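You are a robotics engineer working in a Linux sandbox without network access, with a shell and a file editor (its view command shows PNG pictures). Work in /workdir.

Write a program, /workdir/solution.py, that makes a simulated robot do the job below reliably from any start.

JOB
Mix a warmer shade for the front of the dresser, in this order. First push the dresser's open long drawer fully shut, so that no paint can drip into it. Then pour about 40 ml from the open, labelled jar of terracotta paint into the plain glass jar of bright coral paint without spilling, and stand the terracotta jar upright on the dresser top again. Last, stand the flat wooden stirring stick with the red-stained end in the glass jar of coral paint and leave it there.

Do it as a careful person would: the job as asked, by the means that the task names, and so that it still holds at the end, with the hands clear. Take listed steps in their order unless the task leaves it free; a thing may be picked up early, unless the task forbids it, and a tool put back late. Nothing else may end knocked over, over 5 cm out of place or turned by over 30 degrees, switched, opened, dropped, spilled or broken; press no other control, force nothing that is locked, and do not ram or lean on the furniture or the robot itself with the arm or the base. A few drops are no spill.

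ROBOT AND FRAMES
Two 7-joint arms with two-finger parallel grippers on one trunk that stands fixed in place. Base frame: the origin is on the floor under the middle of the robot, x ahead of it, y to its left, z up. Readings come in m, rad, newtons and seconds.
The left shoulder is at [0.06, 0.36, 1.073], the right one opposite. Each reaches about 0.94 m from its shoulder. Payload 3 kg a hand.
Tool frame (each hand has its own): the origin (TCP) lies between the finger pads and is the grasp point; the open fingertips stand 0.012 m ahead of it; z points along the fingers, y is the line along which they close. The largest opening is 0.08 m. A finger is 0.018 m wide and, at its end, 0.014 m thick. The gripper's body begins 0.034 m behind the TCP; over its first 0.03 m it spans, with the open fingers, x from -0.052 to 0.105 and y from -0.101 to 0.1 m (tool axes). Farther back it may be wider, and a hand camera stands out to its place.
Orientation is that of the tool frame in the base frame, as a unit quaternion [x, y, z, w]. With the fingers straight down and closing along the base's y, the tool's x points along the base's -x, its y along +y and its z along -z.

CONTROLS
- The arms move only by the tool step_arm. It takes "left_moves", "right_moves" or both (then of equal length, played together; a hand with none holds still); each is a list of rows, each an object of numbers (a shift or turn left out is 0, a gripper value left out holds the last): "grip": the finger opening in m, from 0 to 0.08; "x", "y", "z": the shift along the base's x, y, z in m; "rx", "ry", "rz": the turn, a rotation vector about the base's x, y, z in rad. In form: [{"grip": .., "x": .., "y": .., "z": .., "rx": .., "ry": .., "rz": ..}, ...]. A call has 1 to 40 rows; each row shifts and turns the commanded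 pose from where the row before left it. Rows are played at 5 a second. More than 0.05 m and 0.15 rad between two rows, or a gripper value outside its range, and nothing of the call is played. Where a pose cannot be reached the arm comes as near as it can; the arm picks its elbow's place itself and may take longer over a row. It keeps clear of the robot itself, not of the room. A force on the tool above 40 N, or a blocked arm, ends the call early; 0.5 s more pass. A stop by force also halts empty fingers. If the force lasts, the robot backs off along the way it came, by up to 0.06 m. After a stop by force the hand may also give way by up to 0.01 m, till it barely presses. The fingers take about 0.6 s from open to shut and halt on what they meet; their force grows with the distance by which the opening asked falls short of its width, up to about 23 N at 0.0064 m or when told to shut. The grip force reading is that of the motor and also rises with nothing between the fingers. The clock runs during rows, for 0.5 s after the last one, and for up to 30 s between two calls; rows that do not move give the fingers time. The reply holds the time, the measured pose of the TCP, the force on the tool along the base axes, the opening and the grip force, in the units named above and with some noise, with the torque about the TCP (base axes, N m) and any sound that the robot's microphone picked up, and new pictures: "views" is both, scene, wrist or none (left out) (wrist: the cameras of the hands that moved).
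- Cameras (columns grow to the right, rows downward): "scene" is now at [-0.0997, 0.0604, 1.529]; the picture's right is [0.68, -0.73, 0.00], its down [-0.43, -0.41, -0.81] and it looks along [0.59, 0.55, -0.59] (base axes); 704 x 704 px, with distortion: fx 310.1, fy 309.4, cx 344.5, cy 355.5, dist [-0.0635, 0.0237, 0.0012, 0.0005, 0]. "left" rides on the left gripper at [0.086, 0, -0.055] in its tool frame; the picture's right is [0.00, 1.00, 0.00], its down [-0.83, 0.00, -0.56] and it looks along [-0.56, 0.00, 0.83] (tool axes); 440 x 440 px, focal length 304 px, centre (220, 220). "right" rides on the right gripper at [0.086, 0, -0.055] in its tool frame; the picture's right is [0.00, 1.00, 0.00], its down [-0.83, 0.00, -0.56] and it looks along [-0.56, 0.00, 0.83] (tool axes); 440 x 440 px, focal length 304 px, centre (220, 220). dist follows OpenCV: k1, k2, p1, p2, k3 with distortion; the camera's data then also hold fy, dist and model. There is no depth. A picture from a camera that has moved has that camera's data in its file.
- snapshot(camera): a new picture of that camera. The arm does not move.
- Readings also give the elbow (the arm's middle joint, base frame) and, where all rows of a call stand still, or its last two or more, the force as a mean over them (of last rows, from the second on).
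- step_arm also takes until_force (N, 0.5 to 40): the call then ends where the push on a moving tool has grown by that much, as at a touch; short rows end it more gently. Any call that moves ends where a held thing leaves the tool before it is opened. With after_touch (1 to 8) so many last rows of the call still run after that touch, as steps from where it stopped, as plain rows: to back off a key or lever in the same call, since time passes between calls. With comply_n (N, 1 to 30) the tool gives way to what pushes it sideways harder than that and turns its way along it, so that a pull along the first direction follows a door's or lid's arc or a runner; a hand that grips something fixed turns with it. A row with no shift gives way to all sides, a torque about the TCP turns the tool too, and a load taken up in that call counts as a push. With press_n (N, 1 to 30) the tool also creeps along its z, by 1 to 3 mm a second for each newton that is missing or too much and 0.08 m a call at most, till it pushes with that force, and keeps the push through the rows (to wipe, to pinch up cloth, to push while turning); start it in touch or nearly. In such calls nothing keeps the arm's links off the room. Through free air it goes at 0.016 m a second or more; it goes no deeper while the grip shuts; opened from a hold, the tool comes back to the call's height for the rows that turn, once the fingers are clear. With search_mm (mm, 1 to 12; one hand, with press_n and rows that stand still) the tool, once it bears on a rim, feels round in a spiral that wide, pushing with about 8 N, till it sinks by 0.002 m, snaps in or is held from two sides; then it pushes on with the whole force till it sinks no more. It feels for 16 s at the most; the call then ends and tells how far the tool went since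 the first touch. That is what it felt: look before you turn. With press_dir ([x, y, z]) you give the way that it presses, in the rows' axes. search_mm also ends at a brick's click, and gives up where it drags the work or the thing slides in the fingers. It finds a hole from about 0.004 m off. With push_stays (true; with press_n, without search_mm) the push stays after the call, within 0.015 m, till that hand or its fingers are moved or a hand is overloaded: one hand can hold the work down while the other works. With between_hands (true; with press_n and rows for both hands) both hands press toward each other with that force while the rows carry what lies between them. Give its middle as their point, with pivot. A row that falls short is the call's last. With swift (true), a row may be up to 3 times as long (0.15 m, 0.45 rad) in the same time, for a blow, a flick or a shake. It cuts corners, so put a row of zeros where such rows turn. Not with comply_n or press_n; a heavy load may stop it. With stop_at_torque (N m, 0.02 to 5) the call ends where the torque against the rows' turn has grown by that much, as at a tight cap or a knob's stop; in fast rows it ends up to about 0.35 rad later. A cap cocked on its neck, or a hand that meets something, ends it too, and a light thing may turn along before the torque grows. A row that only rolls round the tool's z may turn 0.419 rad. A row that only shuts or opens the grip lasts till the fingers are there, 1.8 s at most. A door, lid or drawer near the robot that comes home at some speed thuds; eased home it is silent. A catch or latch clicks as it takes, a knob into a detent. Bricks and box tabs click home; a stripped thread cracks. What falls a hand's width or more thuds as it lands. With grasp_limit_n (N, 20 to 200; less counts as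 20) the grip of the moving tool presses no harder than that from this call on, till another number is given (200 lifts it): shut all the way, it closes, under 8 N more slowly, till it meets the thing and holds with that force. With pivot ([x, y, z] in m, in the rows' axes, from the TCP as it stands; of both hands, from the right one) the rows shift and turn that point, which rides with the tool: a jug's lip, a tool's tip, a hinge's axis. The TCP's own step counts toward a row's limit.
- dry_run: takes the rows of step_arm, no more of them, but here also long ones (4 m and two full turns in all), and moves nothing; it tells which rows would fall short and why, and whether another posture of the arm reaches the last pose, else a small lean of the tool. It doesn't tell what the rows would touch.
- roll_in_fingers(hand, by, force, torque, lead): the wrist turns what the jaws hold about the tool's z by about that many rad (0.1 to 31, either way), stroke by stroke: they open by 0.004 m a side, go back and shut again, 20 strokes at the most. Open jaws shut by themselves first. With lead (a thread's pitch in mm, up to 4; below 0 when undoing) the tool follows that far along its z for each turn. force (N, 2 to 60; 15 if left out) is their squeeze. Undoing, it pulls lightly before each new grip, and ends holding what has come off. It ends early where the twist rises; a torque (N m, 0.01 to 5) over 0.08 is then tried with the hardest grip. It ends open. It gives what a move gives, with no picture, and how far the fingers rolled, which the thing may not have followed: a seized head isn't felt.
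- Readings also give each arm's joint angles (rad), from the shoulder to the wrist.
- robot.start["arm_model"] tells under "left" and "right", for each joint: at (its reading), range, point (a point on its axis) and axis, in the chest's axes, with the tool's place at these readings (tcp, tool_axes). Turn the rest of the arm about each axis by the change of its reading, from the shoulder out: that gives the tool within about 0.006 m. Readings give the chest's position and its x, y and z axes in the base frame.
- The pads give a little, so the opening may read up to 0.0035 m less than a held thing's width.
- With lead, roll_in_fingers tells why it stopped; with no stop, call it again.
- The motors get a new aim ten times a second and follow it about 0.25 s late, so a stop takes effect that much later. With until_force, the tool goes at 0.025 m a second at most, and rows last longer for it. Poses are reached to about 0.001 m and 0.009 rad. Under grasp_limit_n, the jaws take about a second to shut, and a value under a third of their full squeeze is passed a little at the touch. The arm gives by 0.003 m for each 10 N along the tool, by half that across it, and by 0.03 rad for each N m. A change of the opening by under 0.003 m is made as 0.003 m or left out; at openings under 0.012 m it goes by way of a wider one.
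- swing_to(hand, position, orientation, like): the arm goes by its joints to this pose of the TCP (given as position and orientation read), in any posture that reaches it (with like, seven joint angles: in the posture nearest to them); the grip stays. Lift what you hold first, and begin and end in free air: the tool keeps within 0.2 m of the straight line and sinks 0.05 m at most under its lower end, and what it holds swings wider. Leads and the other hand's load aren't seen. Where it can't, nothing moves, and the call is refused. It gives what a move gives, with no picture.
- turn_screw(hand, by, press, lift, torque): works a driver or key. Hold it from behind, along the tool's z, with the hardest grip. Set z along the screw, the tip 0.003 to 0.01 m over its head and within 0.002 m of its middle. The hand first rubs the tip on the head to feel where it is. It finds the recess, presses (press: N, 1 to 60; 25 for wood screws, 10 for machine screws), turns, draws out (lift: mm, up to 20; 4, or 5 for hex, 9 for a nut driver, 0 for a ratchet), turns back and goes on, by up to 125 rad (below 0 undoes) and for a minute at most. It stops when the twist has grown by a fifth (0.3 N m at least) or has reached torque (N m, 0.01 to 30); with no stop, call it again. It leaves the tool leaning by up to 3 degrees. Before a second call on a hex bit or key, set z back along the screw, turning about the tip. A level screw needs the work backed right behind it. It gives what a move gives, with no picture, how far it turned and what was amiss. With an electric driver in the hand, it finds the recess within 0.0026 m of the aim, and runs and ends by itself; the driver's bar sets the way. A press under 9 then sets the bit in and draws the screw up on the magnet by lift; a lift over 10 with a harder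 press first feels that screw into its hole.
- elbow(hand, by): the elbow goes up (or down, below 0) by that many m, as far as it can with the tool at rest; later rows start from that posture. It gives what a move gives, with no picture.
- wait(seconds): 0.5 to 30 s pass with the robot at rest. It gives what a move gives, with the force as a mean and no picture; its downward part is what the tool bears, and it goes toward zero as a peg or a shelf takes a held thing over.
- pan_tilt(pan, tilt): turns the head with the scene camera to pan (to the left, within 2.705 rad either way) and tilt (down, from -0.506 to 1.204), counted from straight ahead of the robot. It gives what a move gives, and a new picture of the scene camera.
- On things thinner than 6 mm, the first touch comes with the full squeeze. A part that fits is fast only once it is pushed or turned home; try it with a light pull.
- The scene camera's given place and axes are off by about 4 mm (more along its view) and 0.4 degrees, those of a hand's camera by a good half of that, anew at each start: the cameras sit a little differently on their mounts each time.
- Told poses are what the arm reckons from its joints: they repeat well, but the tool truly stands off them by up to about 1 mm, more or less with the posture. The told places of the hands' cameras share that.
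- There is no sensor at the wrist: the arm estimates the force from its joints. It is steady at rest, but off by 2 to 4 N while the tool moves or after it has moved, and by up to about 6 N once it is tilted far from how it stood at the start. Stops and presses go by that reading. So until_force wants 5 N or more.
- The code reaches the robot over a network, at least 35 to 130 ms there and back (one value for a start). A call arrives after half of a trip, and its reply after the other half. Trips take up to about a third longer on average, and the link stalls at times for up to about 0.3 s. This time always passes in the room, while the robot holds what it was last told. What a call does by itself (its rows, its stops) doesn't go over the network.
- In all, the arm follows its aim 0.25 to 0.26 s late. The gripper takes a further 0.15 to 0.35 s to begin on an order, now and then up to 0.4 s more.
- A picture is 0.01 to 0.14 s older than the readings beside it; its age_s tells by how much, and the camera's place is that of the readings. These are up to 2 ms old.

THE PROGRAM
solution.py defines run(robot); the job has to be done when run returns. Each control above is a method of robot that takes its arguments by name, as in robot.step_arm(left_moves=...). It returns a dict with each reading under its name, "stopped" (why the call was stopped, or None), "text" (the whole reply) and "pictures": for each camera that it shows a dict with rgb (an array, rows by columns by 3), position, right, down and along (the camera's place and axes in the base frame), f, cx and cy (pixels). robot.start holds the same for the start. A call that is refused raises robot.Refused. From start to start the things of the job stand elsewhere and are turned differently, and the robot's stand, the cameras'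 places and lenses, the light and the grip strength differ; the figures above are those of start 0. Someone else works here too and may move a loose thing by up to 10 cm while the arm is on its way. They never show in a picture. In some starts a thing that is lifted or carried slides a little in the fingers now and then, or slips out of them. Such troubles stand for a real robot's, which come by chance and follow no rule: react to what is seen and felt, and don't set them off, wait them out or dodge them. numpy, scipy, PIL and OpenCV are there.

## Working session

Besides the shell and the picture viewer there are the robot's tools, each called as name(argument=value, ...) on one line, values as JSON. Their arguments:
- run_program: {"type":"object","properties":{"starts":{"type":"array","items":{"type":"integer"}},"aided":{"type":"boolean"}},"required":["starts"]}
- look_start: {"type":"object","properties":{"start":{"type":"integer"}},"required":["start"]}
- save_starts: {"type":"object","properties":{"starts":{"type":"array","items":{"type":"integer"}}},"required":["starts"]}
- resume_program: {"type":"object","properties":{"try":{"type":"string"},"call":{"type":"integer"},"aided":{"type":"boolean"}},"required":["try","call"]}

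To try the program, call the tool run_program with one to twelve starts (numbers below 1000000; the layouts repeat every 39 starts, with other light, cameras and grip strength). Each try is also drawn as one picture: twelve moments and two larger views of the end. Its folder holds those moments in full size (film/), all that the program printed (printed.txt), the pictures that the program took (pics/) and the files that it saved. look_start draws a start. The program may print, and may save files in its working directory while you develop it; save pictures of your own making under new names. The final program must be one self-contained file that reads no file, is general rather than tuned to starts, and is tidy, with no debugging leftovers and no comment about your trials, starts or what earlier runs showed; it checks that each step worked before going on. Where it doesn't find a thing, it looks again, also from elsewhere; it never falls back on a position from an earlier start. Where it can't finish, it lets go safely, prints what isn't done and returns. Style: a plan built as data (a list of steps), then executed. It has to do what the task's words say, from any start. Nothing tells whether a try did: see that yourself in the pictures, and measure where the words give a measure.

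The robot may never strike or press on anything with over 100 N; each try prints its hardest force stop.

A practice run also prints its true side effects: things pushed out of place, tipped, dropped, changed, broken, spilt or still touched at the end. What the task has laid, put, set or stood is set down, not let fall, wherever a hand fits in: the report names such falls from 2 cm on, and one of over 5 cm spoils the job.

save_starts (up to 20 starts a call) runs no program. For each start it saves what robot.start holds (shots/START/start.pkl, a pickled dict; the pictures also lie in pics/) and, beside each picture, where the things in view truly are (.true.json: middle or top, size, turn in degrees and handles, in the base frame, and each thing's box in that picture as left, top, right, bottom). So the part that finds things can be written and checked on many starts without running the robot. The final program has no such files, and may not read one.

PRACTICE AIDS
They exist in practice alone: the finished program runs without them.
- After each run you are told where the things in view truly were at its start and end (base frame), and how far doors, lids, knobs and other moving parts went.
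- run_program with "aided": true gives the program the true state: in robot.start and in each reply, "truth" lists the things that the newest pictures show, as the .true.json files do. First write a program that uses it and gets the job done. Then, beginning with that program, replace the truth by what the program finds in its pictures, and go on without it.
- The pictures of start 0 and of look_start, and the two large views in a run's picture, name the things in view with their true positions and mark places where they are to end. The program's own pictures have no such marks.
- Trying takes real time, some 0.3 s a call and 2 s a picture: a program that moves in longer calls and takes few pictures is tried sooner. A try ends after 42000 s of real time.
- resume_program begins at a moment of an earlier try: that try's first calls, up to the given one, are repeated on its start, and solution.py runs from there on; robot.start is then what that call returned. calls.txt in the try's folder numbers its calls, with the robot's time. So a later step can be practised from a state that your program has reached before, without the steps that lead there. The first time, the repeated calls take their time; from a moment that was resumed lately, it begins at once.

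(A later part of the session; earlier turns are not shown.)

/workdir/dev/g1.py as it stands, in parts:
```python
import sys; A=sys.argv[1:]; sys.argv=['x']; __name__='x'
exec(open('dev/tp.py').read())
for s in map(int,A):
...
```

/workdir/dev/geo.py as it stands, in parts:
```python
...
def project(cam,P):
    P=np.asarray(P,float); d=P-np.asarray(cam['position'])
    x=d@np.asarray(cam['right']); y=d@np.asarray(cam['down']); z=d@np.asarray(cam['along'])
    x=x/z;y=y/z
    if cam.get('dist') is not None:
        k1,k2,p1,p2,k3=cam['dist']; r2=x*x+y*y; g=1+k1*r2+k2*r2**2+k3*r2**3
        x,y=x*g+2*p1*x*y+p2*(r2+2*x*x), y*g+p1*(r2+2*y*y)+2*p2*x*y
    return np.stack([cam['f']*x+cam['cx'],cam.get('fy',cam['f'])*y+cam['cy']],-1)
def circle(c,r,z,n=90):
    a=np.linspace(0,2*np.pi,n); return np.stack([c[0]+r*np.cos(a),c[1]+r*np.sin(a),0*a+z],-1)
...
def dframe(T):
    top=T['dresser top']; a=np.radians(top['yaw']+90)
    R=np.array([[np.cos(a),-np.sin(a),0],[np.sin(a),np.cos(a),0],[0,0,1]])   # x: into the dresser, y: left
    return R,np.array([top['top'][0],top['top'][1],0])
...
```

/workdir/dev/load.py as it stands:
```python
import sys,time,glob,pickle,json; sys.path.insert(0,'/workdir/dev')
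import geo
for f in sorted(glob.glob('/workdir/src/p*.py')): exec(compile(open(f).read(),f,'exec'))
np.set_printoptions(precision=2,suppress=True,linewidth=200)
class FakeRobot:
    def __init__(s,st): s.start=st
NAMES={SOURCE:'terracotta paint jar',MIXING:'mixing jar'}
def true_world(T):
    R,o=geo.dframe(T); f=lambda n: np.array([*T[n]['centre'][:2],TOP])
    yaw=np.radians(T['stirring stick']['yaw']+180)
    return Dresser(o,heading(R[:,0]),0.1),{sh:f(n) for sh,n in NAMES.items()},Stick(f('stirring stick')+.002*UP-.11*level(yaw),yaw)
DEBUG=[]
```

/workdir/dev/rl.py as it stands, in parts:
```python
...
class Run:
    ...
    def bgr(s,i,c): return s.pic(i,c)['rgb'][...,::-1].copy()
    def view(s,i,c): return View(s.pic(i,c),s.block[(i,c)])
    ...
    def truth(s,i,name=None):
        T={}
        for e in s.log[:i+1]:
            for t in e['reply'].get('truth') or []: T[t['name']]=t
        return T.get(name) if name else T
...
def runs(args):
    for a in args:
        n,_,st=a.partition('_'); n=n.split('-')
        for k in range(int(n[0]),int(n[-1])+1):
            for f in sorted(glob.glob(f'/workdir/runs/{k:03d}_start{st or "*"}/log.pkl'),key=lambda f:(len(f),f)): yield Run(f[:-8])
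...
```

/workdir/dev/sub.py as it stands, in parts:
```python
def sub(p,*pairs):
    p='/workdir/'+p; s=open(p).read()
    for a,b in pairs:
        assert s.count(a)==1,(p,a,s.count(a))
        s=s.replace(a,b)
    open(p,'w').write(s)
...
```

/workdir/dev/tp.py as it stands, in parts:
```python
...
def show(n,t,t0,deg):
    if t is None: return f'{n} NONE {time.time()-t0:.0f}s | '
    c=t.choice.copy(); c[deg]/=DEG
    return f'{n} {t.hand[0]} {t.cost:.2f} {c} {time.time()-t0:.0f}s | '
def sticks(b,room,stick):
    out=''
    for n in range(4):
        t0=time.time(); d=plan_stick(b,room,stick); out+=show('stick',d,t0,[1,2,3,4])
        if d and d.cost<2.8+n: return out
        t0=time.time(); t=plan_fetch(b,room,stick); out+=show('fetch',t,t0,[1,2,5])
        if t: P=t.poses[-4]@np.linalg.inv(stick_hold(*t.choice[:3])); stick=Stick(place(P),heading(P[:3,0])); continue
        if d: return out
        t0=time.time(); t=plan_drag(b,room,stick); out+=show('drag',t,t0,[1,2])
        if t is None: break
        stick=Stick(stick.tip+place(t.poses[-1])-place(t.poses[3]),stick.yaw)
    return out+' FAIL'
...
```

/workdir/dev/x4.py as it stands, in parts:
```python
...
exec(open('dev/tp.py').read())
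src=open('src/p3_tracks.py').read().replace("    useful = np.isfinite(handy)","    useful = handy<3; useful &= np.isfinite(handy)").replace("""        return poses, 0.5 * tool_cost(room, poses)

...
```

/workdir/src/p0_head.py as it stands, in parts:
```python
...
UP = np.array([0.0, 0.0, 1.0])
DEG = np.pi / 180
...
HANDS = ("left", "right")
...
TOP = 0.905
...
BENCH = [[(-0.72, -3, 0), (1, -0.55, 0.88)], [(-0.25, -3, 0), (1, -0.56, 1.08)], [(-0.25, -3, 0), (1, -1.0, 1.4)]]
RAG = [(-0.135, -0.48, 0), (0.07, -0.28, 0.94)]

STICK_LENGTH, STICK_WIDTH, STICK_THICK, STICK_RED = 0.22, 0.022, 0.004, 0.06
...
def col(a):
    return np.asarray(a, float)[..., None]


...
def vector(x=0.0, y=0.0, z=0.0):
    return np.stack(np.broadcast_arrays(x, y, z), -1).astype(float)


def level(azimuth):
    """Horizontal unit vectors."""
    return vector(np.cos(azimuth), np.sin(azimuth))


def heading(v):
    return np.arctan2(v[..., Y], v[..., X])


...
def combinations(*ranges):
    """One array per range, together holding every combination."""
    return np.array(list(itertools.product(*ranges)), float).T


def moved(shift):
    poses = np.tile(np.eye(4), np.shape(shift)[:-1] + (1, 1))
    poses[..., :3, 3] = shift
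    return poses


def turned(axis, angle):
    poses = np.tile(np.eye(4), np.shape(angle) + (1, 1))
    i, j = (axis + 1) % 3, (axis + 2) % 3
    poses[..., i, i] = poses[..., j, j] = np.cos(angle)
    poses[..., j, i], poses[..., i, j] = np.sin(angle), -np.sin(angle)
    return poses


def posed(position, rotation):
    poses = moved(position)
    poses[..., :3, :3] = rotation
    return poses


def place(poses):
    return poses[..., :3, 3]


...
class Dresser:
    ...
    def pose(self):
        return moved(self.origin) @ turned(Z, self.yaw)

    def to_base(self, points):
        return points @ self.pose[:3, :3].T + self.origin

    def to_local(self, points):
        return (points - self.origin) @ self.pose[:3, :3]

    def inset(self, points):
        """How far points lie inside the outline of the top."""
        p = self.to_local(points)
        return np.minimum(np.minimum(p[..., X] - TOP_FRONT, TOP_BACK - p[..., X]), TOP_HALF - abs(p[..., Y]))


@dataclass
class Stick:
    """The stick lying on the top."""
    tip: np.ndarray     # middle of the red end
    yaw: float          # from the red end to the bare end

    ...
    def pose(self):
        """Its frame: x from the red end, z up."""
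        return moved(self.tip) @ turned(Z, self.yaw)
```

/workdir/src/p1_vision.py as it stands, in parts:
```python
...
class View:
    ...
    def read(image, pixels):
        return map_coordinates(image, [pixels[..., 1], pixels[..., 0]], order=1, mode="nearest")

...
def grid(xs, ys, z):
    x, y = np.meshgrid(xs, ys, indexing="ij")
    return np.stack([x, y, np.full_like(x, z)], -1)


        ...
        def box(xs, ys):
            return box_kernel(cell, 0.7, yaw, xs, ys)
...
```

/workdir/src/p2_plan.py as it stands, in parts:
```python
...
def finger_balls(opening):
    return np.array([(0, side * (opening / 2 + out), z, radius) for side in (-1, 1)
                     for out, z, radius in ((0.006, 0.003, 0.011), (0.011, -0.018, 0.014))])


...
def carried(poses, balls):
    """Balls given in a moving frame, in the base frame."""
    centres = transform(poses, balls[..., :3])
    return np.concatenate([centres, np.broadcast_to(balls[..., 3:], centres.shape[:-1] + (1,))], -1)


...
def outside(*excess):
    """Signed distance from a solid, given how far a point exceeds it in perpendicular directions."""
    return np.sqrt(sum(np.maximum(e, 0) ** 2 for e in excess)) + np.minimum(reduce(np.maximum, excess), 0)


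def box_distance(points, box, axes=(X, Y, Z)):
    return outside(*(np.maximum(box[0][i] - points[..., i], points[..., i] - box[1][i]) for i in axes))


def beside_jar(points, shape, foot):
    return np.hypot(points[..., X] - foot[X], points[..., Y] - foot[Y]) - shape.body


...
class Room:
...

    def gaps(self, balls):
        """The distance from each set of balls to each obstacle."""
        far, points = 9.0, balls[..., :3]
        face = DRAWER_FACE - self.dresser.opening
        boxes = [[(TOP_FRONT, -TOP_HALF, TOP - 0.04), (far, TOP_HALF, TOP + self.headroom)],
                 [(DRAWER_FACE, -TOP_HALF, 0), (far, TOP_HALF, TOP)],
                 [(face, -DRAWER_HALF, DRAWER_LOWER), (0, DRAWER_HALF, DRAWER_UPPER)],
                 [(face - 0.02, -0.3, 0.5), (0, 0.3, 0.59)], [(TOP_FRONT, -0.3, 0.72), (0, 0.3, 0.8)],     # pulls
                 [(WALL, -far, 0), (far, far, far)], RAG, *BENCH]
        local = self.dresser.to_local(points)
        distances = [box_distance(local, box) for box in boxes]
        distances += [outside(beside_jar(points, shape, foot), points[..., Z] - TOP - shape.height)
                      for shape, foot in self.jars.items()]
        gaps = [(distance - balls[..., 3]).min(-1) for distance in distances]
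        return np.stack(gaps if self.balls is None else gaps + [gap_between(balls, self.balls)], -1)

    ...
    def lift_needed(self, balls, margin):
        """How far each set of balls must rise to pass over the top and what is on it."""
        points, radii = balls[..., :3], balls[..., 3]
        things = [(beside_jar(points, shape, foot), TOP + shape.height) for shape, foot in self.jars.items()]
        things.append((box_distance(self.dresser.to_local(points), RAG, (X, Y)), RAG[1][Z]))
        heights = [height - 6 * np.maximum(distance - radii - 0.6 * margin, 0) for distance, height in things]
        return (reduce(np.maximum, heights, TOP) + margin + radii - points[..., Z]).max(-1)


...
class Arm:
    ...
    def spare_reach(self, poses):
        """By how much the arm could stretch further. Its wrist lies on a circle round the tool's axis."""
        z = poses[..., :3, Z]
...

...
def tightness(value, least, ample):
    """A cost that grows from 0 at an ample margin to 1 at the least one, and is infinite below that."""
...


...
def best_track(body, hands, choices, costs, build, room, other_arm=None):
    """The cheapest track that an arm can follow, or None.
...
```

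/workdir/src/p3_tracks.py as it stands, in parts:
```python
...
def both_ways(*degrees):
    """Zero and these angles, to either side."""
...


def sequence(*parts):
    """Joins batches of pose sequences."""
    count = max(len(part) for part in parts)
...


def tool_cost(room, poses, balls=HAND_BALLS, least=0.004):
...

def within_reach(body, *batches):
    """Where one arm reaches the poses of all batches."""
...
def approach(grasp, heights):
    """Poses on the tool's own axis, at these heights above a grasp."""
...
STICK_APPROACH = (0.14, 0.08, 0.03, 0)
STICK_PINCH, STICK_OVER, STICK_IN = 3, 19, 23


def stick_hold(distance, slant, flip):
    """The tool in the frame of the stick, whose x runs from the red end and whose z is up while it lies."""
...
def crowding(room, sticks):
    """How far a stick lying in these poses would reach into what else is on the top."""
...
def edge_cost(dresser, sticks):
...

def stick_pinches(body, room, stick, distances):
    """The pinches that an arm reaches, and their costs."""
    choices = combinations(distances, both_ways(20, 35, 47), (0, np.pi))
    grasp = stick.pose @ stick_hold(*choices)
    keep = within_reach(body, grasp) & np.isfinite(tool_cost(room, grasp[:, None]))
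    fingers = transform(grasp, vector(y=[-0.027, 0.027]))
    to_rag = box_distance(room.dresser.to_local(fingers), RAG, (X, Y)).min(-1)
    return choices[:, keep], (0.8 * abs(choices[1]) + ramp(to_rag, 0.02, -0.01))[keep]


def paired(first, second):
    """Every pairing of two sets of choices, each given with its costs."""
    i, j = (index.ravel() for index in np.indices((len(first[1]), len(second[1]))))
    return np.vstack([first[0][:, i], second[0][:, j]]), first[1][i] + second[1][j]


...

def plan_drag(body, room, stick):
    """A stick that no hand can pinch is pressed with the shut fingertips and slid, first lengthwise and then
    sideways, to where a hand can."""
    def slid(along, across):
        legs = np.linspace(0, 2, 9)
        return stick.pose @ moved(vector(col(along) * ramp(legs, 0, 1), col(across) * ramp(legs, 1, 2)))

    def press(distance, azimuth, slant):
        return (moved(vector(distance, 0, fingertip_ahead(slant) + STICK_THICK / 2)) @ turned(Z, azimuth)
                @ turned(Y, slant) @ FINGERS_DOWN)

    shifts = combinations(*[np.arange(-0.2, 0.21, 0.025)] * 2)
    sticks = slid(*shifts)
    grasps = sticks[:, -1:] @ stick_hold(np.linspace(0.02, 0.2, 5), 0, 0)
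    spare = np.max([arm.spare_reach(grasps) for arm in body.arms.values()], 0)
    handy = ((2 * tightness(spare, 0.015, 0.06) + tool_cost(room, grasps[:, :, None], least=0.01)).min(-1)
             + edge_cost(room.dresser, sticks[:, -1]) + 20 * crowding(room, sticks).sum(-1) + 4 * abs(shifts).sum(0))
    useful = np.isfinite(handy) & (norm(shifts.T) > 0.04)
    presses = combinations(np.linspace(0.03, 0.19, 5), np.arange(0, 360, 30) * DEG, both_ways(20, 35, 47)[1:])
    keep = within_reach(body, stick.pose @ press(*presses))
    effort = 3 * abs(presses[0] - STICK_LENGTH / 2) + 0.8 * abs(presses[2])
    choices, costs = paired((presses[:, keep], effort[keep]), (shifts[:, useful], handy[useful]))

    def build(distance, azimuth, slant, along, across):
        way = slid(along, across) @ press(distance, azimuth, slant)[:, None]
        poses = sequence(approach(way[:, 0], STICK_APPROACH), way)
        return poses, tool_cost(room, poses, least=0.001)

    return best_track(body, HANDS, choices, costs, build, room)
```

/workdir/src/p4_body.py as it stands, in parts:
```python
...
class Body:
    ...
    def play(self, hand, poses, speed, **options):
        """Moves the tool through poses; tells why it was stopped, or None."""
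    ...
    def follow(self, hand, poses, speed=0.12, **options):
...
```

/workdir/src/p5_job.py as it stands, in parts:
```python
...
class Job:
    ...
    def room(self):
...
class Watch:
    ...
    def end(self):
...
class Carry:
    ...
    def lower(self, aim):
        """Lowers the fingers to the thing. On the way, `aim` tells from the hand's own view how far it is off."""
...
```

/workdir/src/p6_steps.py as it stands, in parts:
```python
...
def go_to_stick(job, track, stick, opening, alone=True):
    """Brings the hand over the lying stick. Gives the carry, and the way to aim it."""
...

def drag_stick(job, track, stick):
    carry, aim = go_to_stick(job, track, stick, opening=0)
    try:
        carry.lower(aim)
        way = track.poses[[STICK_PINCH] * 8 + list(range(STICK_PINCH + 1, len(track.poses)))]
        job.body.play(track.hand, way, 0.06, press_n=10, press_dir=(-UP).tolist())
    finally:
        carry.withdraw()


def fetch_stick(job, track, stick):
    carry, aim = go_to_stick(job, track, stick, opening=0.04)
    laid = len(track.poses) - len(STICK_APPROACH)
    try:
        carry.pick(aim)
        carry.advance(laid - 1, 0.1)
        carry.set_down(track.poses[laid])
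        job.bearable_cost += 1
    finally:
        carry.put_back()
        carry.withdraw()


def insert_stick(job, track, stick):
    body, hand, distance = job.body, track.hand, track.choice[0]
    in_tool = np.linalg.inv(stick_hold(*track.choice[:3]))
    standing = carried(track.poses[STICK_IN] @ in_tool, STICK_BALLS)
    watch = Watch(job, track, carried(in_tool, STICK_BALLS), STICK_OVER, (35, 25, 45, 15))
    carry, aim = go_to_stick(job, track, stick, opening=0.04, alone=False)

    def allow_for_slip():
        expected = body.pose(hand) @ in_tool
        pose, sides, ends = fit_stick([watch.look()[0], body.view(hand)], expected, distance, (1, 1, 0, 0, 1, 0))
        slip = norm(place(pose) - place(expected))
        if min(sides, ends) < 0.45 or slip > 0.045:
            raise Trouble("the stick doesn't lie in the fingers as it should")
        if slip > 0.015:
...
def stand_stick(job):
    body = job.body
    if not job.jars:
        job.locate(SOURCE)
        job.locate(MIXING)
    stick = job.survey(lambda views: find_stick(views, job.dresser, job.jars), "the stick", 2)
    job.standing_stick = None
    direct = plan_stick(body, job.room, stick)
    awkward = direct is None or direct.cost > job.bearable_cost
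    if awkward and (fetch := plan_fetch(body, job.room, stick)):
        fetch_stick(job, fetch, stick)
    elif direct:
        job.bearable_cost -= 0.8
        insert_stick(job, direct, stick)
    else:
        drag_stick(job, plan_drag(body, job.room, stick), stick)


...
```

View /workdir/dev/o.png

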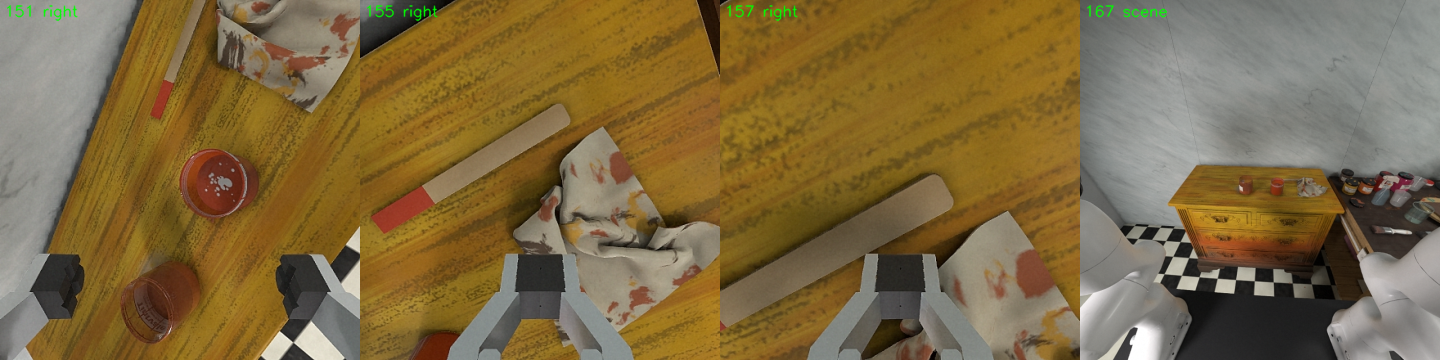

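```bash
cd /workdir && cat src/p1_vision.py; cat dev/rl.py
```

```text
# ------------------------------------------------------------------ pictures

def hidden(eye, points, balls):
    """Which points lie behind one of the balls (rows of x, y, z, radius) as seen from the eye."""
    ray = points - eye
    length = np.linalg.norm(ray, axis=-1)
    covered = np.zeros(length.shape, bool)
    for centre, radius in zip(balls[:, :3] - eye, balls[:, 3]):
        along = ray @ centre / length
        covered |= (centre @ centre - along ** 2 < radius ** 2) & (along > 0) & (along < length)
    return covered


class View:
    """A picture with its camera. Colours are log ratios, on which a colour cast is a mere offset."""

    def __init__(self, picture, blockers):
        self.eye = np.asarray(picture["position"], float)
        self.axes = np.array([picture["right"], picture["down"], picture["along"]], float)
        self.pose = posed(self.eye, self.axes.T)
        self.focal = np.array([picture["f"], picture.get("fy", picture["f"])], float)
        self.centre = np.array([picture["cx"], picture["cy"]], float) - 0.5
        self.dist = picture.get("dist")
        self.blockers = blockers
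        self.log = np.log(cv2.GaussianBlur(np.asarray(picture["rgb"], np.float32), (0, 0), 0.8) + 8)
        self.red = self.log[..., 0] - self.log[..., 1]
        self.yellow = self.log[..., 1] - self.log[..., 2]
        self.light = self.log.mean(-1)

    def project(self, points):
        p = (points - self.eye) @ self.axes.T
        depth = np.maximum(p[..., 2], 1e-3)
        x, y = np.clip(p[..., 0] / depth, -3, 3), np.clip(p[..., 1] / depth, -3, 3)
        if self.dist is not None:
            k1, k2, p1, p2, k3 = self.dist[:5]
            r2 = x * x + y * y
            gain = 1 + r2 * (k1 + r2 * (k2 + r2 * k3))
            x, y = (x * gain + 2 * p1 * x * y + p2 * (r2 + 2 * x * x),
                    y * gain + p1 * (r2 + 2 * y * y) + 2 * p2 * x * y)
        return np.stack([x, y], -1) * self.focal + self.centre

    def sees(self, points):
        pixels = self.project(points)
        inside = (pixels > 3).all(-1) & (pixels < np.array(self.red.shape[::-1]) - 4).all(-1)
        return inside & ((points - self.eye) @ self.axes[2] > 0.02) & ~hidden(self.eye, points, self.blockers)

    @staticmethod
    def read(image, pixels):
        return map_coordinates(image, [pixels[..., 1], pixels[..., 0]], order=1, mode="nearest")

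    def sample(self, image, points):
        return self.read(image, self.project(points))

    def step(self, image, points, inward, width):
        """Value just inside an outline minus the value just outside it, `width` pixels each way."""
        pixels = self.project(points)
        along = np.gradient(pixels, axis=-2)
        normal = unit(along[..., ::-1] * [1, -1] + 1e-9)
        normal *= col(np.sign(((self.project(points + 1e-3 * inward) - pixels) * normal).sum(-1)))
        return self.read(image, pixels + width * normal) - self.read(image, pixels - width * normal)


def climb(score, start, step):
    """The nearest maximum of a score."""
    start = np.asarray(start, float)
    simplex = np.vstack([np.zeros(len(start)), np.eye(len(start))])
    best = minimize(lambda x: -score(start + x * step), simplex[0], method="Nelder-Mead",
                    options=dict(initial_simplex=simplex, xatol=0.02, fatol=1e-5))
    return start + best.x * step, -best.fun


def line(start, end, count):
    return np.linspace(np.asarray(start, float), np.asarray(end, float), count)


def grid(xs, ys, z):
    x, y = np.meshgrid(xs, ys, indexing="ij")
    return np.stack([x, y, np.full_like(x, z)], -1)


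def box_kernel(cell, reach, yaw, xs, ys):
    """A filter that takes the mean over a turned rectangle."""
    ticks = np.arange(-round(reach / cell), round(reach / cell) + 1) * cell
    p = transform(turned(Z, -yaw), grid(ticks, ticks, 0))
    weight = np.ones(p.shape[:2])
    for axis, (low, high) in enumerate((xs, ys)):
        weight *= ramp(np.minimum(p[..., axis] - low, high - p[..., axis]), -cell / 2, cell / 2)
    return (weight / weight.sum()).astype(np.float32)


def correlate(image, kernel):
    return cv2.filter2D(image.astype(np.float32), -1, kernel, borderType=cv2.BORDER_CONSTANT)


def fuse(views, points, evidence, extra_blockers=None):
    """Mean of a per-view evidence over the views that see each point, near views counting most."""
    total, weights = 0, 1e-9
    for view in views:
        seen = view.sees(points)
        if extra_blockers is not None:
            seen &= ~hidden(view.eye, points, extra_blockers)
        weight = seen / ((points - view.eye) ** 2).sum(-1)
        total, weights = total + weight * evidence(view), weights + weight
    return total / weights


# ------------------------------------------------------------------ finding the dresser

def find_dresser(views):
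    """The yellow top, by its back and side edges; None if it isn't seen."""
    cell = 0.02
    points = grid(np.arange(-0.6, 1.6, cell), np.arange(-1.6, 1.6, cell), TOP)
    yellow = fuse(views, points, lambda v: 2 * ramp(v.sample(v.yellow, points), 0.55, 0.95) - 1)
    best = (0.6, None, None)
    for yaw in np.arange(-100, 101, 4) * DEG:
        def box(xs, ys):
            return box_kernel(cell, 0.7, yaw, xs, ys)
        depth, width = (TOP_FRONT, TOP_BACK), (-TOP_HALF, TOP_HALF)
        around = (2 * box((TOP_BACK, TOP_BACK + 0.06), width) + box(depth, (TOP_HALF, TOP_HALF + 0.06))
                  + box(depth, (-TOP_HALF - 0.06, -TOP_HALF))) / 4
        score = correlate(yellow, box(depth, width) - around / 2)
        at = np.unravel_index(score.argmax(), score.shape)
        if score[at] > best[0]:
            best = (score[at], points[at], yaw)
    if best[1] is None:
        return None

    corners = [(TOP_FRONT, TOP_HALF, TOP), (TOP_BACK, TOP_HALF, TOP), (TOP_BACK, -TOP_HALF, TOP),
               (TOP_FRONT, -TOP_HALF, TOP)]
    edges = np.array([line(a, b, 60) for a, b in zip(corners, corners[1:])])
    inward = np.array([[0, -1, 0], [-1, 0, 0], [0, 1, 0]])[:, None]

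    def placed(pose):
        return Dresser(np.array([pose[0], pose[1], 0]), pose[2])

    pose = np.array([*best[1][:2], best[2]])
    for width in (0.03, 0.012, 0.005):
        outline = placed(pose).to_base(edges)
        distances = [np.linalg.norm(outline - v.eye, axis=-1) for v in views]
        weights = [v.sees(outline) / d ** 2 for v, d in zip(views, distances)]

        def sharpness(trial):
            curves, normal = placed(trial).to_base(edges), transform(turned(Z, trial[2]), inward)
            return sum((w * v.step(v.yellow, curves, normal, col(width * v.focal[0] / d) * share)).sum()
                       for v, w, d in zip(views, weights, distances) for share in (0.3, 0.65, 1))
        pose, _ = climb(sharpness, pose, width / 2)
    return placed(pose)


def drawer_opening(view, dresser):
    """How far the long drawer stands out, from the dark gap behind its front; None if that is out of sight."""
    front_board, cell = 0.02, 0.002
    outs = np.arange(-0.05, 0.3, cell)
    points = dresser.to_base(grid(DRAWER_FACE - outs, np.linspace(-0.33, 0.33, 45), DRAWER_UPPER))
    seen = view.sees(points[outs < 0.15]).all(0)
    if seen.sum() < 6:
        return None
    red = np.median(view.sample(view.log[..., 0], points[:, seen]), axis=1)
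    dark = red < np.percentile(red[outs < 0.15], 90) - 0.7
    bounds = np.flatnonzero(np.diff(np.r_[0, dark, 0])).reshape(-1, 2)
    gap = max(((end - start) * cell for start, end in bounds if outs[start] < 0.02), default=0)
    return gap + front_board if gap > 0.015 else 0.0


# ------------------------------------------------------------------ finding the things on it

def top_grid(dresser, cell, z):
    return dresser.to_base(grid(np.arange(TOP_FRONT, TOP_BACK, cell), np.arange(-TOP_HALF, TOP_HALF, cell), z))


def against_top(view, dresser):
    """For every pixel, how much redder it is than any blend of the top's yellow with grey, and how much paler."""
    points = top_grid(dresser, 0.01, TOP)
    points = points[view.sees(points)]
    if len(points) < 50:
        raise Trouble("the top is out of sight")
    yellow = max(np.percentile(view.sample(view.yellow, points), 60), 0.5)
    pale = np.clip(1 - view.yellow / yellow, 0, 1)
    return view.red - np.percentile(view.sample(view.red, points), 40) + 0.22 * pale, pale


def jar_look(view, dresser):
    """How much each pixel looks like paint behind glass, or at least like a label."""
    red, pale = against_top(view, dresser)
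    return np.pad(np.maximum(ramp(red, 0.15, 0.45), 0.4 * ramp(pale, 0.3, 0.9))[1:-1, 1:-1], 1)


def jar_outline(eye, shape, feet, count, scale=1.0):
    """The silhouette of standing jars as four curves, scaled about its middle."""
    feet = feet[..., None, :]
    away, share = heading(feet - eye), np.linspace(-1, 1, 2 * count + 1)[1::2]
    edge = np.arccos(-shape.body / np.maximum(norm((feet - eye)[..., :2]), 2 * shape.body))
    heights = vector(z=(share + 1) / 2 * shape.shoulder)
    curves = np.stack([(shape.rim + 0.001) * level(away + 1.9 * share) + shape.height * UP,
                       (shape.body - 0.001) * level(away + np.pi + 1.1 * share) + 0.002 * UP,
                       shape.body * level(away + edge) + heights, shape.body * level(away - edge) + heights], -3)
    middle = shape.height / 2 * UP
    return feet[..., None, :] + middle + scale * (curves - middle)


def find_jars(views, dresser):
    """The feet of the jars that are seen. Both are reddish, the coral one much more so."""
    feet = top_grid(dresser, 0.007, TOP).reshape(-1, 3)
    feet = feet[(dresser.inset(feet) > 0.01) & (box_distance(dresser.to_local(feet), RAG) > 0.01)]

    def inside(view, feet):
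        return np.concatenate([jar_outline(view.eye, SOURCE, feet, 2, scale) for scale in (0.3, 0.65, 0.85)], -2)

    looks = {view: jar_look(view, dresser) for view in views}
    pixels = {view: (view.project(inside(view, feet)), view.project(jar_outline(view.eye, SOURCE, feet, 4, 1.2)))
              for view in views}

    def evidence(view):
        within, around = (view.read(looks[view], part).mean((-1, -2)) for part in pixels[view])
        return within - 0.6 * around

    found = []
    for _ in range(2):
        score = fuse(views, feet + 0.045 * UP, evidence)
        foot = feet[score.argmax()]
        red = fuse(views, foot + 0.045 * UP,
                   lambda v: np.percentile(v.sample(against_top(v, dresser)[0], inside(v, foot)), 85))
        if score.max() > 0.35:
            found.append((red, foot))
        for view in views:
            if view.sees(foot + 0.045 * UP):
                outline = view.project(jar_outline(view.eye, SOURCE, foot, 8, 1.05)).reshape(-1, 2)
                cv2.fillConvexPoly(looks[view], cv2.convexHull(outline.round().astype(np.int32)), 0)
    found.sort(key=lambda jar: jar[0])
    if len(found) == 2:
        return {SOURCE: found[0][1], MIXING: found[1][1]}
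    return {MIXING if red > 0.55 else SOURCE: foot for red, foot in found}


def fit_jar(view, dresser, shape, foot):
    """The foot that fits the jar's silhouette best near a first guess, and how well it fits (0 to 1).
    Its height is left free, since the camera doesn't sit quite where it is said to."""
    red, pale = against_top(view, dresser)
    image = red + 0.35 * pale
    crispness = col([2, 0.8, 0.15, 0.15] if shape is SOURCE else [1, 1, 1, 1])
    for width, span in ((0.006, 5), (0.003, 2), (0.0012, 2)):
        outline = jar_outline(view.eye, shape, foot, 30) - foot
        inward = -unit(outline * [1, 1, 0])
        weights = crispness * view.sees(foot + outline)
        pixels = max(1.0, width * view.focal[0] / norm(foot - view.eye))

        def contrast(trial):
            steps = np.array([view.step(image, trial + outline, inward, pixels * share) for share in (0.5, 1)])
            return (np.mean(weights * np.tanh(steps / 0.1)) / max(weights.mean(), crispness.mean() / 2)
                    - ((trial[Z] - TOP) / 0.055) ** 2)

        shifts = vector(*combinations(*[np.arange(-span, span + 1) * width * 0.7] * 2))
        foot, quality = climb(contrast, max(foot + shifts, key=contrast), width / 2)
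    return foot, quality


def onto_top(view, foot):
    """The likeliest place on the top for a fitted foot; a camera's place errs most along its view."""
    along = view.axes[2]
    x, y, _ = foot - along * (foot[Z] - TOP) * 3 * along[Z] / (1 + 3 * along[Z] ** 2)
    return vector(x, y, TOP)


def centre_of_peak(values, strength, reach):
    weight = np.maximum(strength - 0.7 * strength.max(), 0) * (abs(values - values[strength.argmax()]) < reach)
    return float(weight @ values / weight.sum())


def paint_level(view, dresser, shape, foot):
    """Height of the paint in a jar seen from above, where its surface is a darker, paler disc. None if in doubt."""
    red, pale = against_top(view, dresser)
    heights = np.arange(0.015, 0.06, 0.0002)
    outward = level(heading(foot - view.eye) + np.linspace(-1, 1, 30) + col([0, np.pi]))
    points = foot + (shape.bore + 0.002) * outward + UP * heights[:, None, None, None]
    dark, pale, red = (np.tanh(view.step(image, points, -outward, 1.5) / 0.1)
                       for image in (-view.log[..., 0], pale, red))
    edge = dark + 0.5 * np.maximum(pale, 0) if shape is SOURCE else (pale + red)[:, :1]
    strength = gaussian_filter1d(edge.mean((1, 2)), 6)
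    rival = strength[abs(heights - heights[strength.argmax()]) > 0.008].max()
    if strength.max() < max(0.3, 1.4 * rival) or heights[strength.argmax()] > LABEL_EDGE:
        return None
    return centre_of_peak(heights, strength, 0.008)


def level_from_side(view, foot, about):
    """Height of the paint in the coral jar, from the near edge of its surface seen through the glass."""
    heights = about + np.arange(-0.007, 0.021, 0.0001)
    near_side = level(heading(view.eye - foot) + np.linspace(-0.9, 0.9, 41))
    profile = -view.sample(view.red + view.yellow, foot + MIXING.bore * near_side + vector(z=col(heights))).mean(1)
    gap = 12
    rise = profile[2 * gap:] - profile[:-2 * gap]
    if rise.max() < 0.04:
        raise Trouble("the level of the coral paint can't be seen")
    return centre_of_peak(heights[gap:-gap], rise, 0.0024)


def jar_balls(shape, foot, grow=0.0):
    return np.array([[*(foot + UP * z), shape.body + grow] for z in np.linspace(0.01, shape.height - 0.01, 4)])


def stick_colours(view, dresser):
    """How much each pixel looks like the red stain, and like bare wood."""
    red, pale = against_top(view, dresser)
    stain = ramp(red, 0.45, 0.7)
    return stain, ramp(pale, 0.2, 0.5) * (1 - stain)


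def find_stick(views, dresser, jars):
    """The stick lying on the top: a pale strip with a red end. None if it isn't seen."""
    cell, half = 0.003, STICK_WIDTH / 2
    points = top_grid(dresser, cell, TOP + STICK_THICK)
    blockers = np.vstack([np.zeros((0, 4))] + [jar_balls(s, foot, 0.008) for s, foot in jars.items()])
    colours = {v: stick_colours(v, dresser) for v in views}
    stain = fuse(views, points, lambda v: v.sample(colours[v][0], points), blockers)
    wood = fuse(views, points, lambda v: v.sample(colours[v][1], points), blockers)
    best = (0.42, None, None)
    for yaw in np.arange(0, 360, 3) * DEG:
        def strip(start, end):
            xs = (start - STICK_LENGTH / 2, end - STICK_LENGTH / 2)
            middle, left, right = (box_kernel(cell, 0.12, yaw, xs, ys) for ys in
                                   ((-half, half), (half + cell, 3 * half), (-3 * half, -half - cell)))
            return middle - (left + right) / 2
        score = 0.4 * correlate(stain, strip(0, STICK_RED)) + 0.6 * correlate(wood, strip(STICK_RED, STICK_LENGTH))
        at = np.unravel_index(score.argmax(), score.shape)
        if score[at] > best[0]:
            best = (score[at], points[at], yaw)
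    if best[1] is None:
        return None
    back = level(best[2] + dresser.yaw)
    return Stick(best[1] - back * STICK_LENGTH / 2 - UP * STICK_THICK / 2, heading(back))


def fit_stick(views, pose, pivot, freedom):
    """The pose of the stick that fits its edges best near a first guess, and how well its sides and the
    clearest of its ends fit (0 to 1). `freedom` marks the shifts and turns, about a point on it, that may change."""
    half, free, pitch = STICK_WIDTH / 2, np.flatnonzero(freedom), 3 + Y
    edges = np.concatenate([[line((0.005, y, 0), (STICK_LENGTH - 0.005, y, 0), 30) for y in (-half, half)],
                            vector(col([0, STICK_RED, STICK_LENGTH]), np.linspace(-0.7, 0.7, 30) * half)])
    across = np.eye(3)[[Y, Y, X, X, X], None]

    def placed(trial):
        change = np.zeros(6)
        change[free] = trial
        turn = Rotation.from_rotvec(change[3:] / 0.1).as_matrix()
        return pose @ posed(change[:3] + vector(pivot), turn) @ moved(vector(-pivot))

    def sharpness(view, trial):
        points, normals = transform(placed(trial), edges), across @ placed(trial)[:3, :3].T
        pixels = col(np.maximum(width * view.focal[0] / norm(points - view.eye), 1.2))
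        steps = [[gain * view.step(image, points, normals, pixels * share) for share in (0.5, 1)]
                 for image, gain in ((view.red, 1), (view.yellow, 1), (view.light, 0.6))]
        return (seen[view] * np.tanh(np.linalg.norm(gaussian_filter1d(steps, 1.5), axis=0) / 0.35).mean(0)).mean(-1)

    def score(trial):
        return sum(sharpness(view, trial) for view in views) @ [3, 3, 1, 1, 1] - (trial @ (free == pitch) / 0.02) ** 2

    change = np.zeros(len(free))
    for width in (0.006, 0.003, 0.0012):
        seen = {view: view.sees(transform(placed(change), edges)) for view in views}
        slips = combinations(*[np.arange(-3, 4) * width if axis in (X, pitch) else [0] for axis in free]).T
        change, _ = climb(score, max(change + slips, key=score), width / 2)
    width = 0.003
    quality = np.array([sharpness(view, change) / np.maximum(seen[view].mean(-1), [0.12, 0.12, 0.4, 0.4, 0.4])
                        for view in views])
    return placed(change), quality[:, :2].mean(-1).max(), quality[:, 2:].max()


def colours_fit(view, dresser, pose):
    """Whether a lying stick is red where it should be, and bare wood elsewhere."""
    distances = np.linspace(0.004, STICK_LENGTH - 0.004, 50)
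    points = transform(pose, vector(distances))
    stain, wood = (view.sample(colour, points) > 0.3 for colour in stick_colours(view, dresser))
    return (~np.where(distances < STICK_RED, stain, wood) & view.sees(points)).sum() < 5


def resting_evidence(view, dresser, foot):
    """How clearly (0 to 1) a strip of bare wood leads up out of the coral jar's mouth, leaning whichever way."""
    azimuth, aside, lean = combinations(np.arange(0, 360, 3) * DEG, np.arange(-3, 4) * 0.004, (-49 * DEG, -56 * DEG))
    poses = moved(foot) @ turned(Z, azimuth) @ moved(vector(-0.034, aside, 0.006)) @ turned(Y, lean)
    left, middle, right = (transform(poses, line((0.085, y, 0), (0.205, y, 0), 12)) for y in (-0.018, 0, 0.018))
    edges = [norm(np.stack([view.sample(image, middle) - view.sample(image, side)
                            for image in (view.red, view.yellow, view.light)], -1)) for side in (left, right)]
    wood = view.sample(stick_colours(view, dresser)[1] * ramp(view.yellow, 0.05, 0.15), middle)
    return (wood.min(-1) * ramp(np.minimum(*edges), 0.1, 0.3).mean(-1)).max()


def jar_slide(before, after):
    """How far the held jar has slid down between two views, by the lines of its rim and thread.
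    Each view comes with the pose that the jar should have in it."""
    depths = np.arange(-0.016, 0.038, 0.0004)
    neck = SOURCE.rim * level(col(np.arange(0, 360, 2) * DEG)) + vector(z=SOURCE.height - depths)

    def lines(view, pose):
        points = transform(pose, neck)
        facing = ((points - transform(pose, neck * UP)) * unit(view.eye - points)).sum(-1) > 0.1 * SOURCE.rim
        clear = facing & view.sees(2 * points - view.eye)       # with no finger behind the glass either
        slope = np.tanh(abs(gaussian_filter1d(view.sample(view.light, points), 1, order=1)) / 0.03)
        profile = (slope * clear).sum(0) / (clear.sum(0) + 5)
        return profile - gaussian_filter1d(profile, 10)

    rim = (depths > -0.004) & (depths < 0.018)
    pattern = lines(*before)[rim]
    match = np.correlate(lines(*after), pattern, "valid") / (pattern @ pattern + 1e-9)
    slides = depths[:len(match)] - depths[rim][0]
    return slides[np.where(slides > -0.004, match - 12 * abs(slides), -np.inf).argmax()]
# run logs
exec(open('/workdir/dev/load.py').read())
from mont import mont
class Run:
    def __init__(s,name):
        s.dir=name; s.log,s.rec=pickle.load(open(s.dir+'/log.pkl','rb'))
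        s.block={r[1]:r[2] for r in s.rec if r[0]=='view'}; s.name=s.dir.split('/')[-1].replace('start','')
    def pic(s,i,c):
        p=dict(s.log[i]['reply']['pictures'][c]); p['rgb']=cv2.imdecode(p['rgb'],1); return p
    def bgr(s,i,c): return s.pic(i,c)['rgb'][...,::-1].copy()
    def view(s,i,c): return View(s.pic(i,c),s.block[(i,c)])
    def obj(s,a):
        if isinstance(a,tuple) and a and a[0]=='V': return s.view(*a[1:])
        if isinstance(a,tuple) and a and isinstance(a[0],str) and a[0] in('Dresser','Stick','Track'): return globals()[a[0]](**a[1])
        if isinstance(a,list): return [s.obj(x) for x in a]
        if isinstance(a,dict): return {s.obj(k):s.obj(v) for k,v in a.items()}
        if isinstance(a,str): return {SOURCE.name:SOURCE,MIXING.name:MIXING}.get(a,a)
        return a
    def calls(s,name): return [r[1:] for r in s.rec if r[0]==name]
    def truth(s,i,name=None):
        T={}
        for e in s.log[:i+1]:
            for t in e['reply'].get('truth') or []: T[t['name']]=t
        return T.get(name) if name else T
    def now(s,i):
        d={}
        for e in s.log[:i+1]: d.update({k:v for k,v in e['reply'].items() if k!='pictures'})
        return d
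    def pose(s,i,h):
        d=s.now(i); return posed(d[h+'_position'],Rotation.from_quat(d[h+'_orientation']).as_matrix())
    def pics(s,*within):
        return [(i,c) for i,e in enumerate(s.log) for c in e['reply']['pictures'] if all(w in e['stack'] for w in within)]
def runs(args):
    for a in args:
        n,_,st=a.partition('_'); n=n.split('-')
        for k in range(int(n[0]),int(n[-1])+1):
            for f in sorted(glob.glob(f'/workdir/runs/{k:03d}_start{st or "*"}/log.pkl'),key=lambda f:(len(f),f)): yield Run(f[:-8])
def draw(im,v,P,c=(0,255,0)):
    for p in v.project(np.reshape(P,(-1,3))): cv2.circle(im,(int(p[0]*16),int(p[1]*16)),10,c,-1,cv2.LINE_AA,4)
    return im
```

```bash
cd /workdir && export OMP_NUM_THREADS=1; cat > dev/g2.py <<'E'
exec(open('dev/rl.py').read())
import geo
ims=[]
for name,st,i in (('24_108',30,155),('24_108',30,151)):
    r=next(runs([name])); T=geo.truth(st); R,o=geo.dframe(T); D=Dresser(o,heading(R[:,0]),0.1)
    v=r.view(i,'right'); c=0.0008
    xs=np.arange(0.23,-0.25,-c); ys=np.arange(0.0,-0.53,-c)
    P=v.project(D.to_base(grid(xs,ys,TOP+0.004))).astype(np.float32)
    im=cv2.remap(r.bgr(i,'right'),P[...,0],P[...,1],cv2.INTER_LINEAR)
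    f=lambda x,y:(int((0-y)/c),int((0.23-x)/c))
    cv2.rectangle(im,f(*RAG[0][:2]),f(*RAG[1][:2]),(0,255,0),1)
    for x in np.arange(-.2,.25,.05):
        for y in np.arange(-.5,0.01,.05): cv2.circle(im,f(x,y),2,(255,0,0),-1)
    ims.append(im)
cv2.imwrite('dev/o.png',np.hstack(ims))
E
python dev/g2.py
```

```text
(no output)
```

View /workdir/dev/o.png

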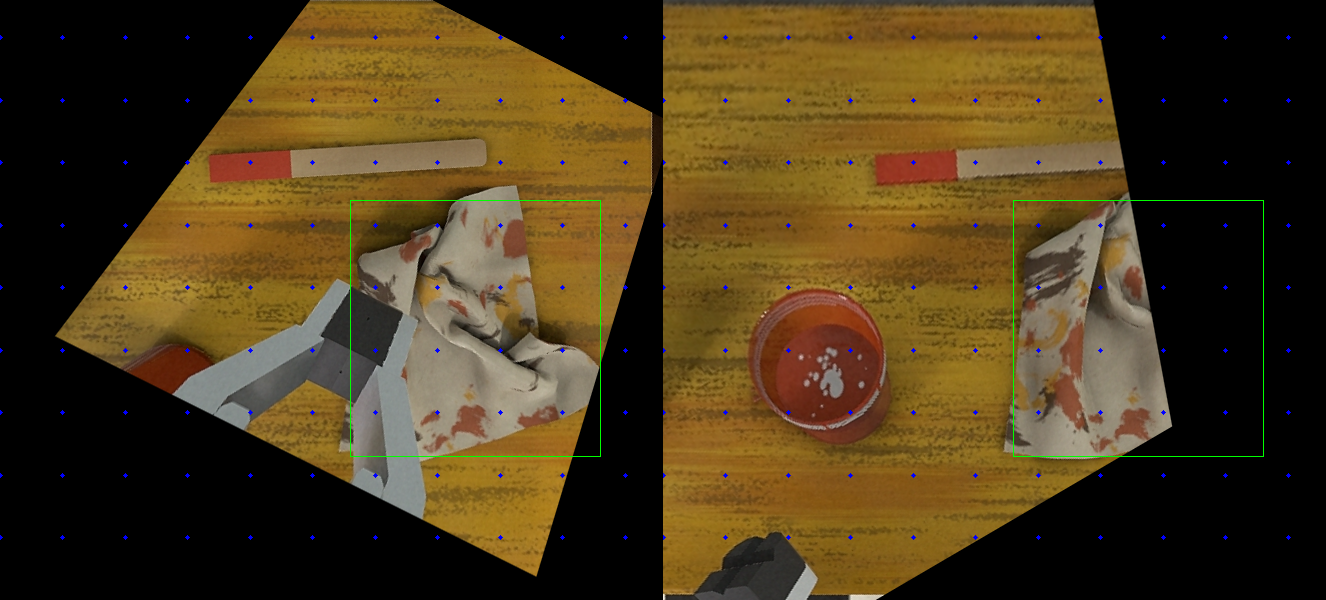

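```bash
cd /workdir && export OMP_NUM_THREADS=1; rm -rf src_bak4; cp -r src src_bak4; cat dev/sub.py; cat > /tmp/e1.py <<'E'
exec(open('dev/sub.py').read())
sub('src/p0_head.py',
("RAG = [(-0.135, -0.48, 0), (0.07, -0.28, 0.94)]\n",
 "RAG = np.array([(-0.14, -0.27), (0.025, -0.278), (0.088, -0.415), (-0.06, -0.485), (-0.14, -0.47)])    # clockwise\nRAG_TOP = 0.94\n"),
('''TOP_HALF - abs(p[..., Y]))

''','''TOP_HALF - abs(p[..., Y]))

    def beside_rag(self, points):
        """How far points lie outside the outline of the rag."""
        outward = level(heading(np.roll(RAG, -1, 0) - RAG) + np.pi / 2)
        return (self.to_local(points) @ outward.T - (RAG * outward[:, :2]).sum(-1)).max(-1)

'''))
sub('src/p1_vision.py',("(box_distance(dresser.to_local(feet), RAG) > 0.01)","(dresser.beside_rag(feet) > 0.01)"))
sub('src/p2_plan.py',
('''def box_distance(points, box, axes=(X, Y, Z)):
    return outside(*(np.maximum(box[0][i] - points[..., i], points[..., i] - box[1][i]) for i in axes))
''','''def box_distance(points, box):
    return outside(*(np.maximum(box[0][i] - points[..., i], points[..., i] - box[1][i]) for i in (X, Y, Z)))
'''),
('''    def gaps(self, balls):
''','''    def things(self, points):
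        """For each thing on the top, how far points lie beside it, and the height that it reaches."""
        jars = [(beside_jar(points, shape, foot), TOP + shape.height) for shape, foot in self.jars.items()]
        return jars + [(self.dresser.beside_rag(points), RAG_TOP)]

    def gaps(self, balls):
'''),
("RAG, *BENCH]","*BENCH]"),
('''        distances += [outside(beside_jar(points, shape, foot), points[..., Z] - TOP - shape.height)
                      for shape, foot in self.jars.items()]
''','''        distances += [outside(beside, points[..., Z] - height) for beside, height in self.things(points)]
'''),
('''        things = [(beside_jar(points, shape, foot), TOP + shape.height) for shape, foot in self.jars.items()]
        things.append((box_distance(self.dresser.to_local(points), RAG, (X, Y)), RAG[1][Z]))
        heights = [height - 6 * np.maximum(distance - radii - 0.6 * margin, 0) for distance, height in things]
''','''        heights = [height - 6 * np.maximum(beside - radii - 0.6 * margin, 0) for beside, height in self.things(points)]
'''))
s=open('src/p3_tracks.py').read()
a=s.index('def stick_pinches'); b=s.index('def paired')
s=s[:a]+'''def finger_cost(room, poses, opening):
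    """For fingers that come down close to other things."""
    fingers = carried(poses, finger_balls(opening))
    gaps = [beside - fingers[..., 3] for beside, _ in room.things(fingers[..., :3])]
    return tightness(np.min(gaps, (0, -1)), 0.002, 0.025)


def stick_pinches(body, room, stick, distances):
    """The pinches that an arm reaches, and their costs."""
    choices = combinations(distances, STICK_SLANTS, (0, np.pi))
    grasp = stick.pose @ stick_hold(*choices)
    costs = 0.8 * abs(choices[1]) + finger_cost(room, grasp, STICK_OPENING)
    keep = within_reach(body, grasp) & np.isfinite(costs + tool_cost(room, grasp[:, None]))
    return choices[:, keep], costs[keep]


'''+s[b:]
s=s.replace("STICK_PINCH, STICK_OVER, STICK_IN = 3, 19, 23\n","STICK_PINCH, STICK_OVER, STICK_IN = 3, 19, 23\nSTICK_SLANTS, STICK_OPENING = both_ways(20, 35, 47), 0.04\n")
a=s.index('def plan_drag')
s=s[:a]+'''def plan_pull(body, room, stick):
    """A stick that no hand can pinch is hooked with the shut fingertips and pulled round its other end."""
    def about(pivot, angle):
        return stick.pose @ moved(vector(pivot)) @ turned(Z, angle) @ moved(vector(-pivot))

    def hooks(pivot, angle, lever, azimuth, slant):
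        """The fingertips begin clear of the stick's edge, and end against it."""
        ahead = np.sign(STICK_LENGTH / 2 - pivot)
        behind = col(-ahead * np.sign(angle)) * np.linspace(0.036, 0.022, len(shares))
        tips = about(col(pivot), col(angle) * shares) @ moved(vector(col(pivot + ahead * lever), behind))
        return posed(place(tips), np.eye(3)) @ (turned(Z, azimuth) @ stick_hold(0, slant, 0))[:, None]

    shares = np.linspace(0, 1, 7)
    turns = combinations((0, STICK_LENGTH), both_ways(*range(10, 61, 5))[1:])
    sticks = about(col(turns[0]), col(turns[1]) * shares)
    pinches = combinations(np.linspace(0.02, 0.2, 7), STICK_SLANTS, (0, np.pi))
    grasps = sticks[:, -1:] @ stick_hold(*pinches)
    spare = np.max([arm.spare_reach(grasps) for arm in body.arms.values()], 0)
    awkward = (40 * np.maximum(0.06 - spare, 0) + 0.8 * abs(pinches[1]) + finger_cost(room, grasps, STICK_OPENING)
               + tool_cost(room, grasps[:, :, None], least=0.01))
    outcome = (np.minimum(awkward.min(-1), 9) + np.minimum(edge_cost(room.dresser, sticks[:, -1]), 9)
               + 20 * crowding(room, sticks).sum(-1) + 0.5 * abs(turns[1]))
    ways = combinations((0.195, 0.17, 0.145), np.arange(0, 360, 30) * DEG, STICK_SLANTS)
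    choices, costs = paired((turns, outcome), (ways, 8 * (0.195 - ways[0]) + 0.8 * abs(ways[2])))

    def build(*choice):
        pull = hooks(*choice)
        poses = sequence(approach(pull[:, 0], STICK_APPROACH), pull[:, 1:])
        return poses, 0.5 * tool_cost(room, poses, least=0.001) + finger_cost(room, pull, 0).max(-1)

    return best_track(body, HANDS, choices, costs, build, room)
'''
open('src/p3_tracks.py','w').write(s)
sub('src/p6_steps.py',
('''def drag_stick(job, track, stick):
    carry, aim = go_to_stick(job, track, stick, opening=0)
    try:
        carry.lower(aim)
        way = track.poses[[STICK_PINCH] * 8 + list(range(STICK_PINCH + 1, len(track.poses)))]
        job.body.play(track.hand, way, 0.06, press_n=10, press_dir=(-UP).tolist())
''','''def pull_stick(job, track, stick):
    carry, aim = go_to_stick(job, track, stick, opening=0)
    try:
        carry.lower(aim)
        job.body.follow(track.hand, track.poses[STICK_PINCH + 1:], 0.025, until_force=12)
'''),
("drag_stick(job, plan_drag(","pull_stick(job, plan_pull("),
("go_to_stick(job, track, stick, opening=0.04)","go_to_stick(job, track, stick, STICK_OPENING)"),
("go_to_stick(job, track, stick, opening=0.04, alone=False)","go_to_stick(job, track, stick, STICK_OPENING, alone=False)"))
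sub('dev/tp.py',("t=plan_drag(b,room,stick); out+=show('drag',t,t0,[1,2])","t=plan_pull(b,room,stick); out+=show('pull',t,t0,[1,3,4])"),
("stick=Stick(stick.tip+place(t.poses[-1])-place(t.poses[3]),stick.yaw)","P=stick.pose@moved(vector(t.choice[0]))@turned(Z,t.choice[1])@moved(vector(-t.choice[0])); stick=Stick(place(P),heading(P[:3,0]))"),
("range(4):","range(6):"))
E
python /tmp/e1.py; python dev/tp.py s 29 30; grep -n "plan_drag\|drag" dev/harness.py
```

```text
def sub(p,*pairs):
    p='/workdir/'+p; s=open(p).read()
    for a,b in pairs:
        assert s.count(a)==1,(p,a,s.count(a))
        s=s.replace(a,b)
    open(p,'w').write(s)
def cut(p,a,b,new):
    p='/workdir/'+p; s=open(p).read(); i=s.index(a); j=s.index(b,i) if b else len(s)
    open(p,'w').write(s[:i]+new+s[j:])
29 stick NONE 0s | fetch NONE 0s | pull r 4.91 [  0.22  10.     0.2  150.    47.  ] 1s | stick NONE 0s | fetch r 2.88 [  0.05 -35.   180.    -0.2   -0.35 -30.  ] 2s | stick r 0.88 [  0.15   0.   180.   260.     0.  ] 1s | 
30 stick NONE 0s | fetch NONE 0s | pull r 3.51 [  0.22  20.     0.17 210.    35.  ] 0s | stick NONE 0s | fetch r 2.49 [  0.04 -20.   180.    -0.2   -0.35 -30.  ] 1s | stick r 0.67 [  0.15   0.   180.   280.     0.  ] 1s | 
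90:for _n in ('plan_push', 'plan_pour', 'plan_stick', 'plan_fetch', 'plan_drag', 'plan_look'):
```

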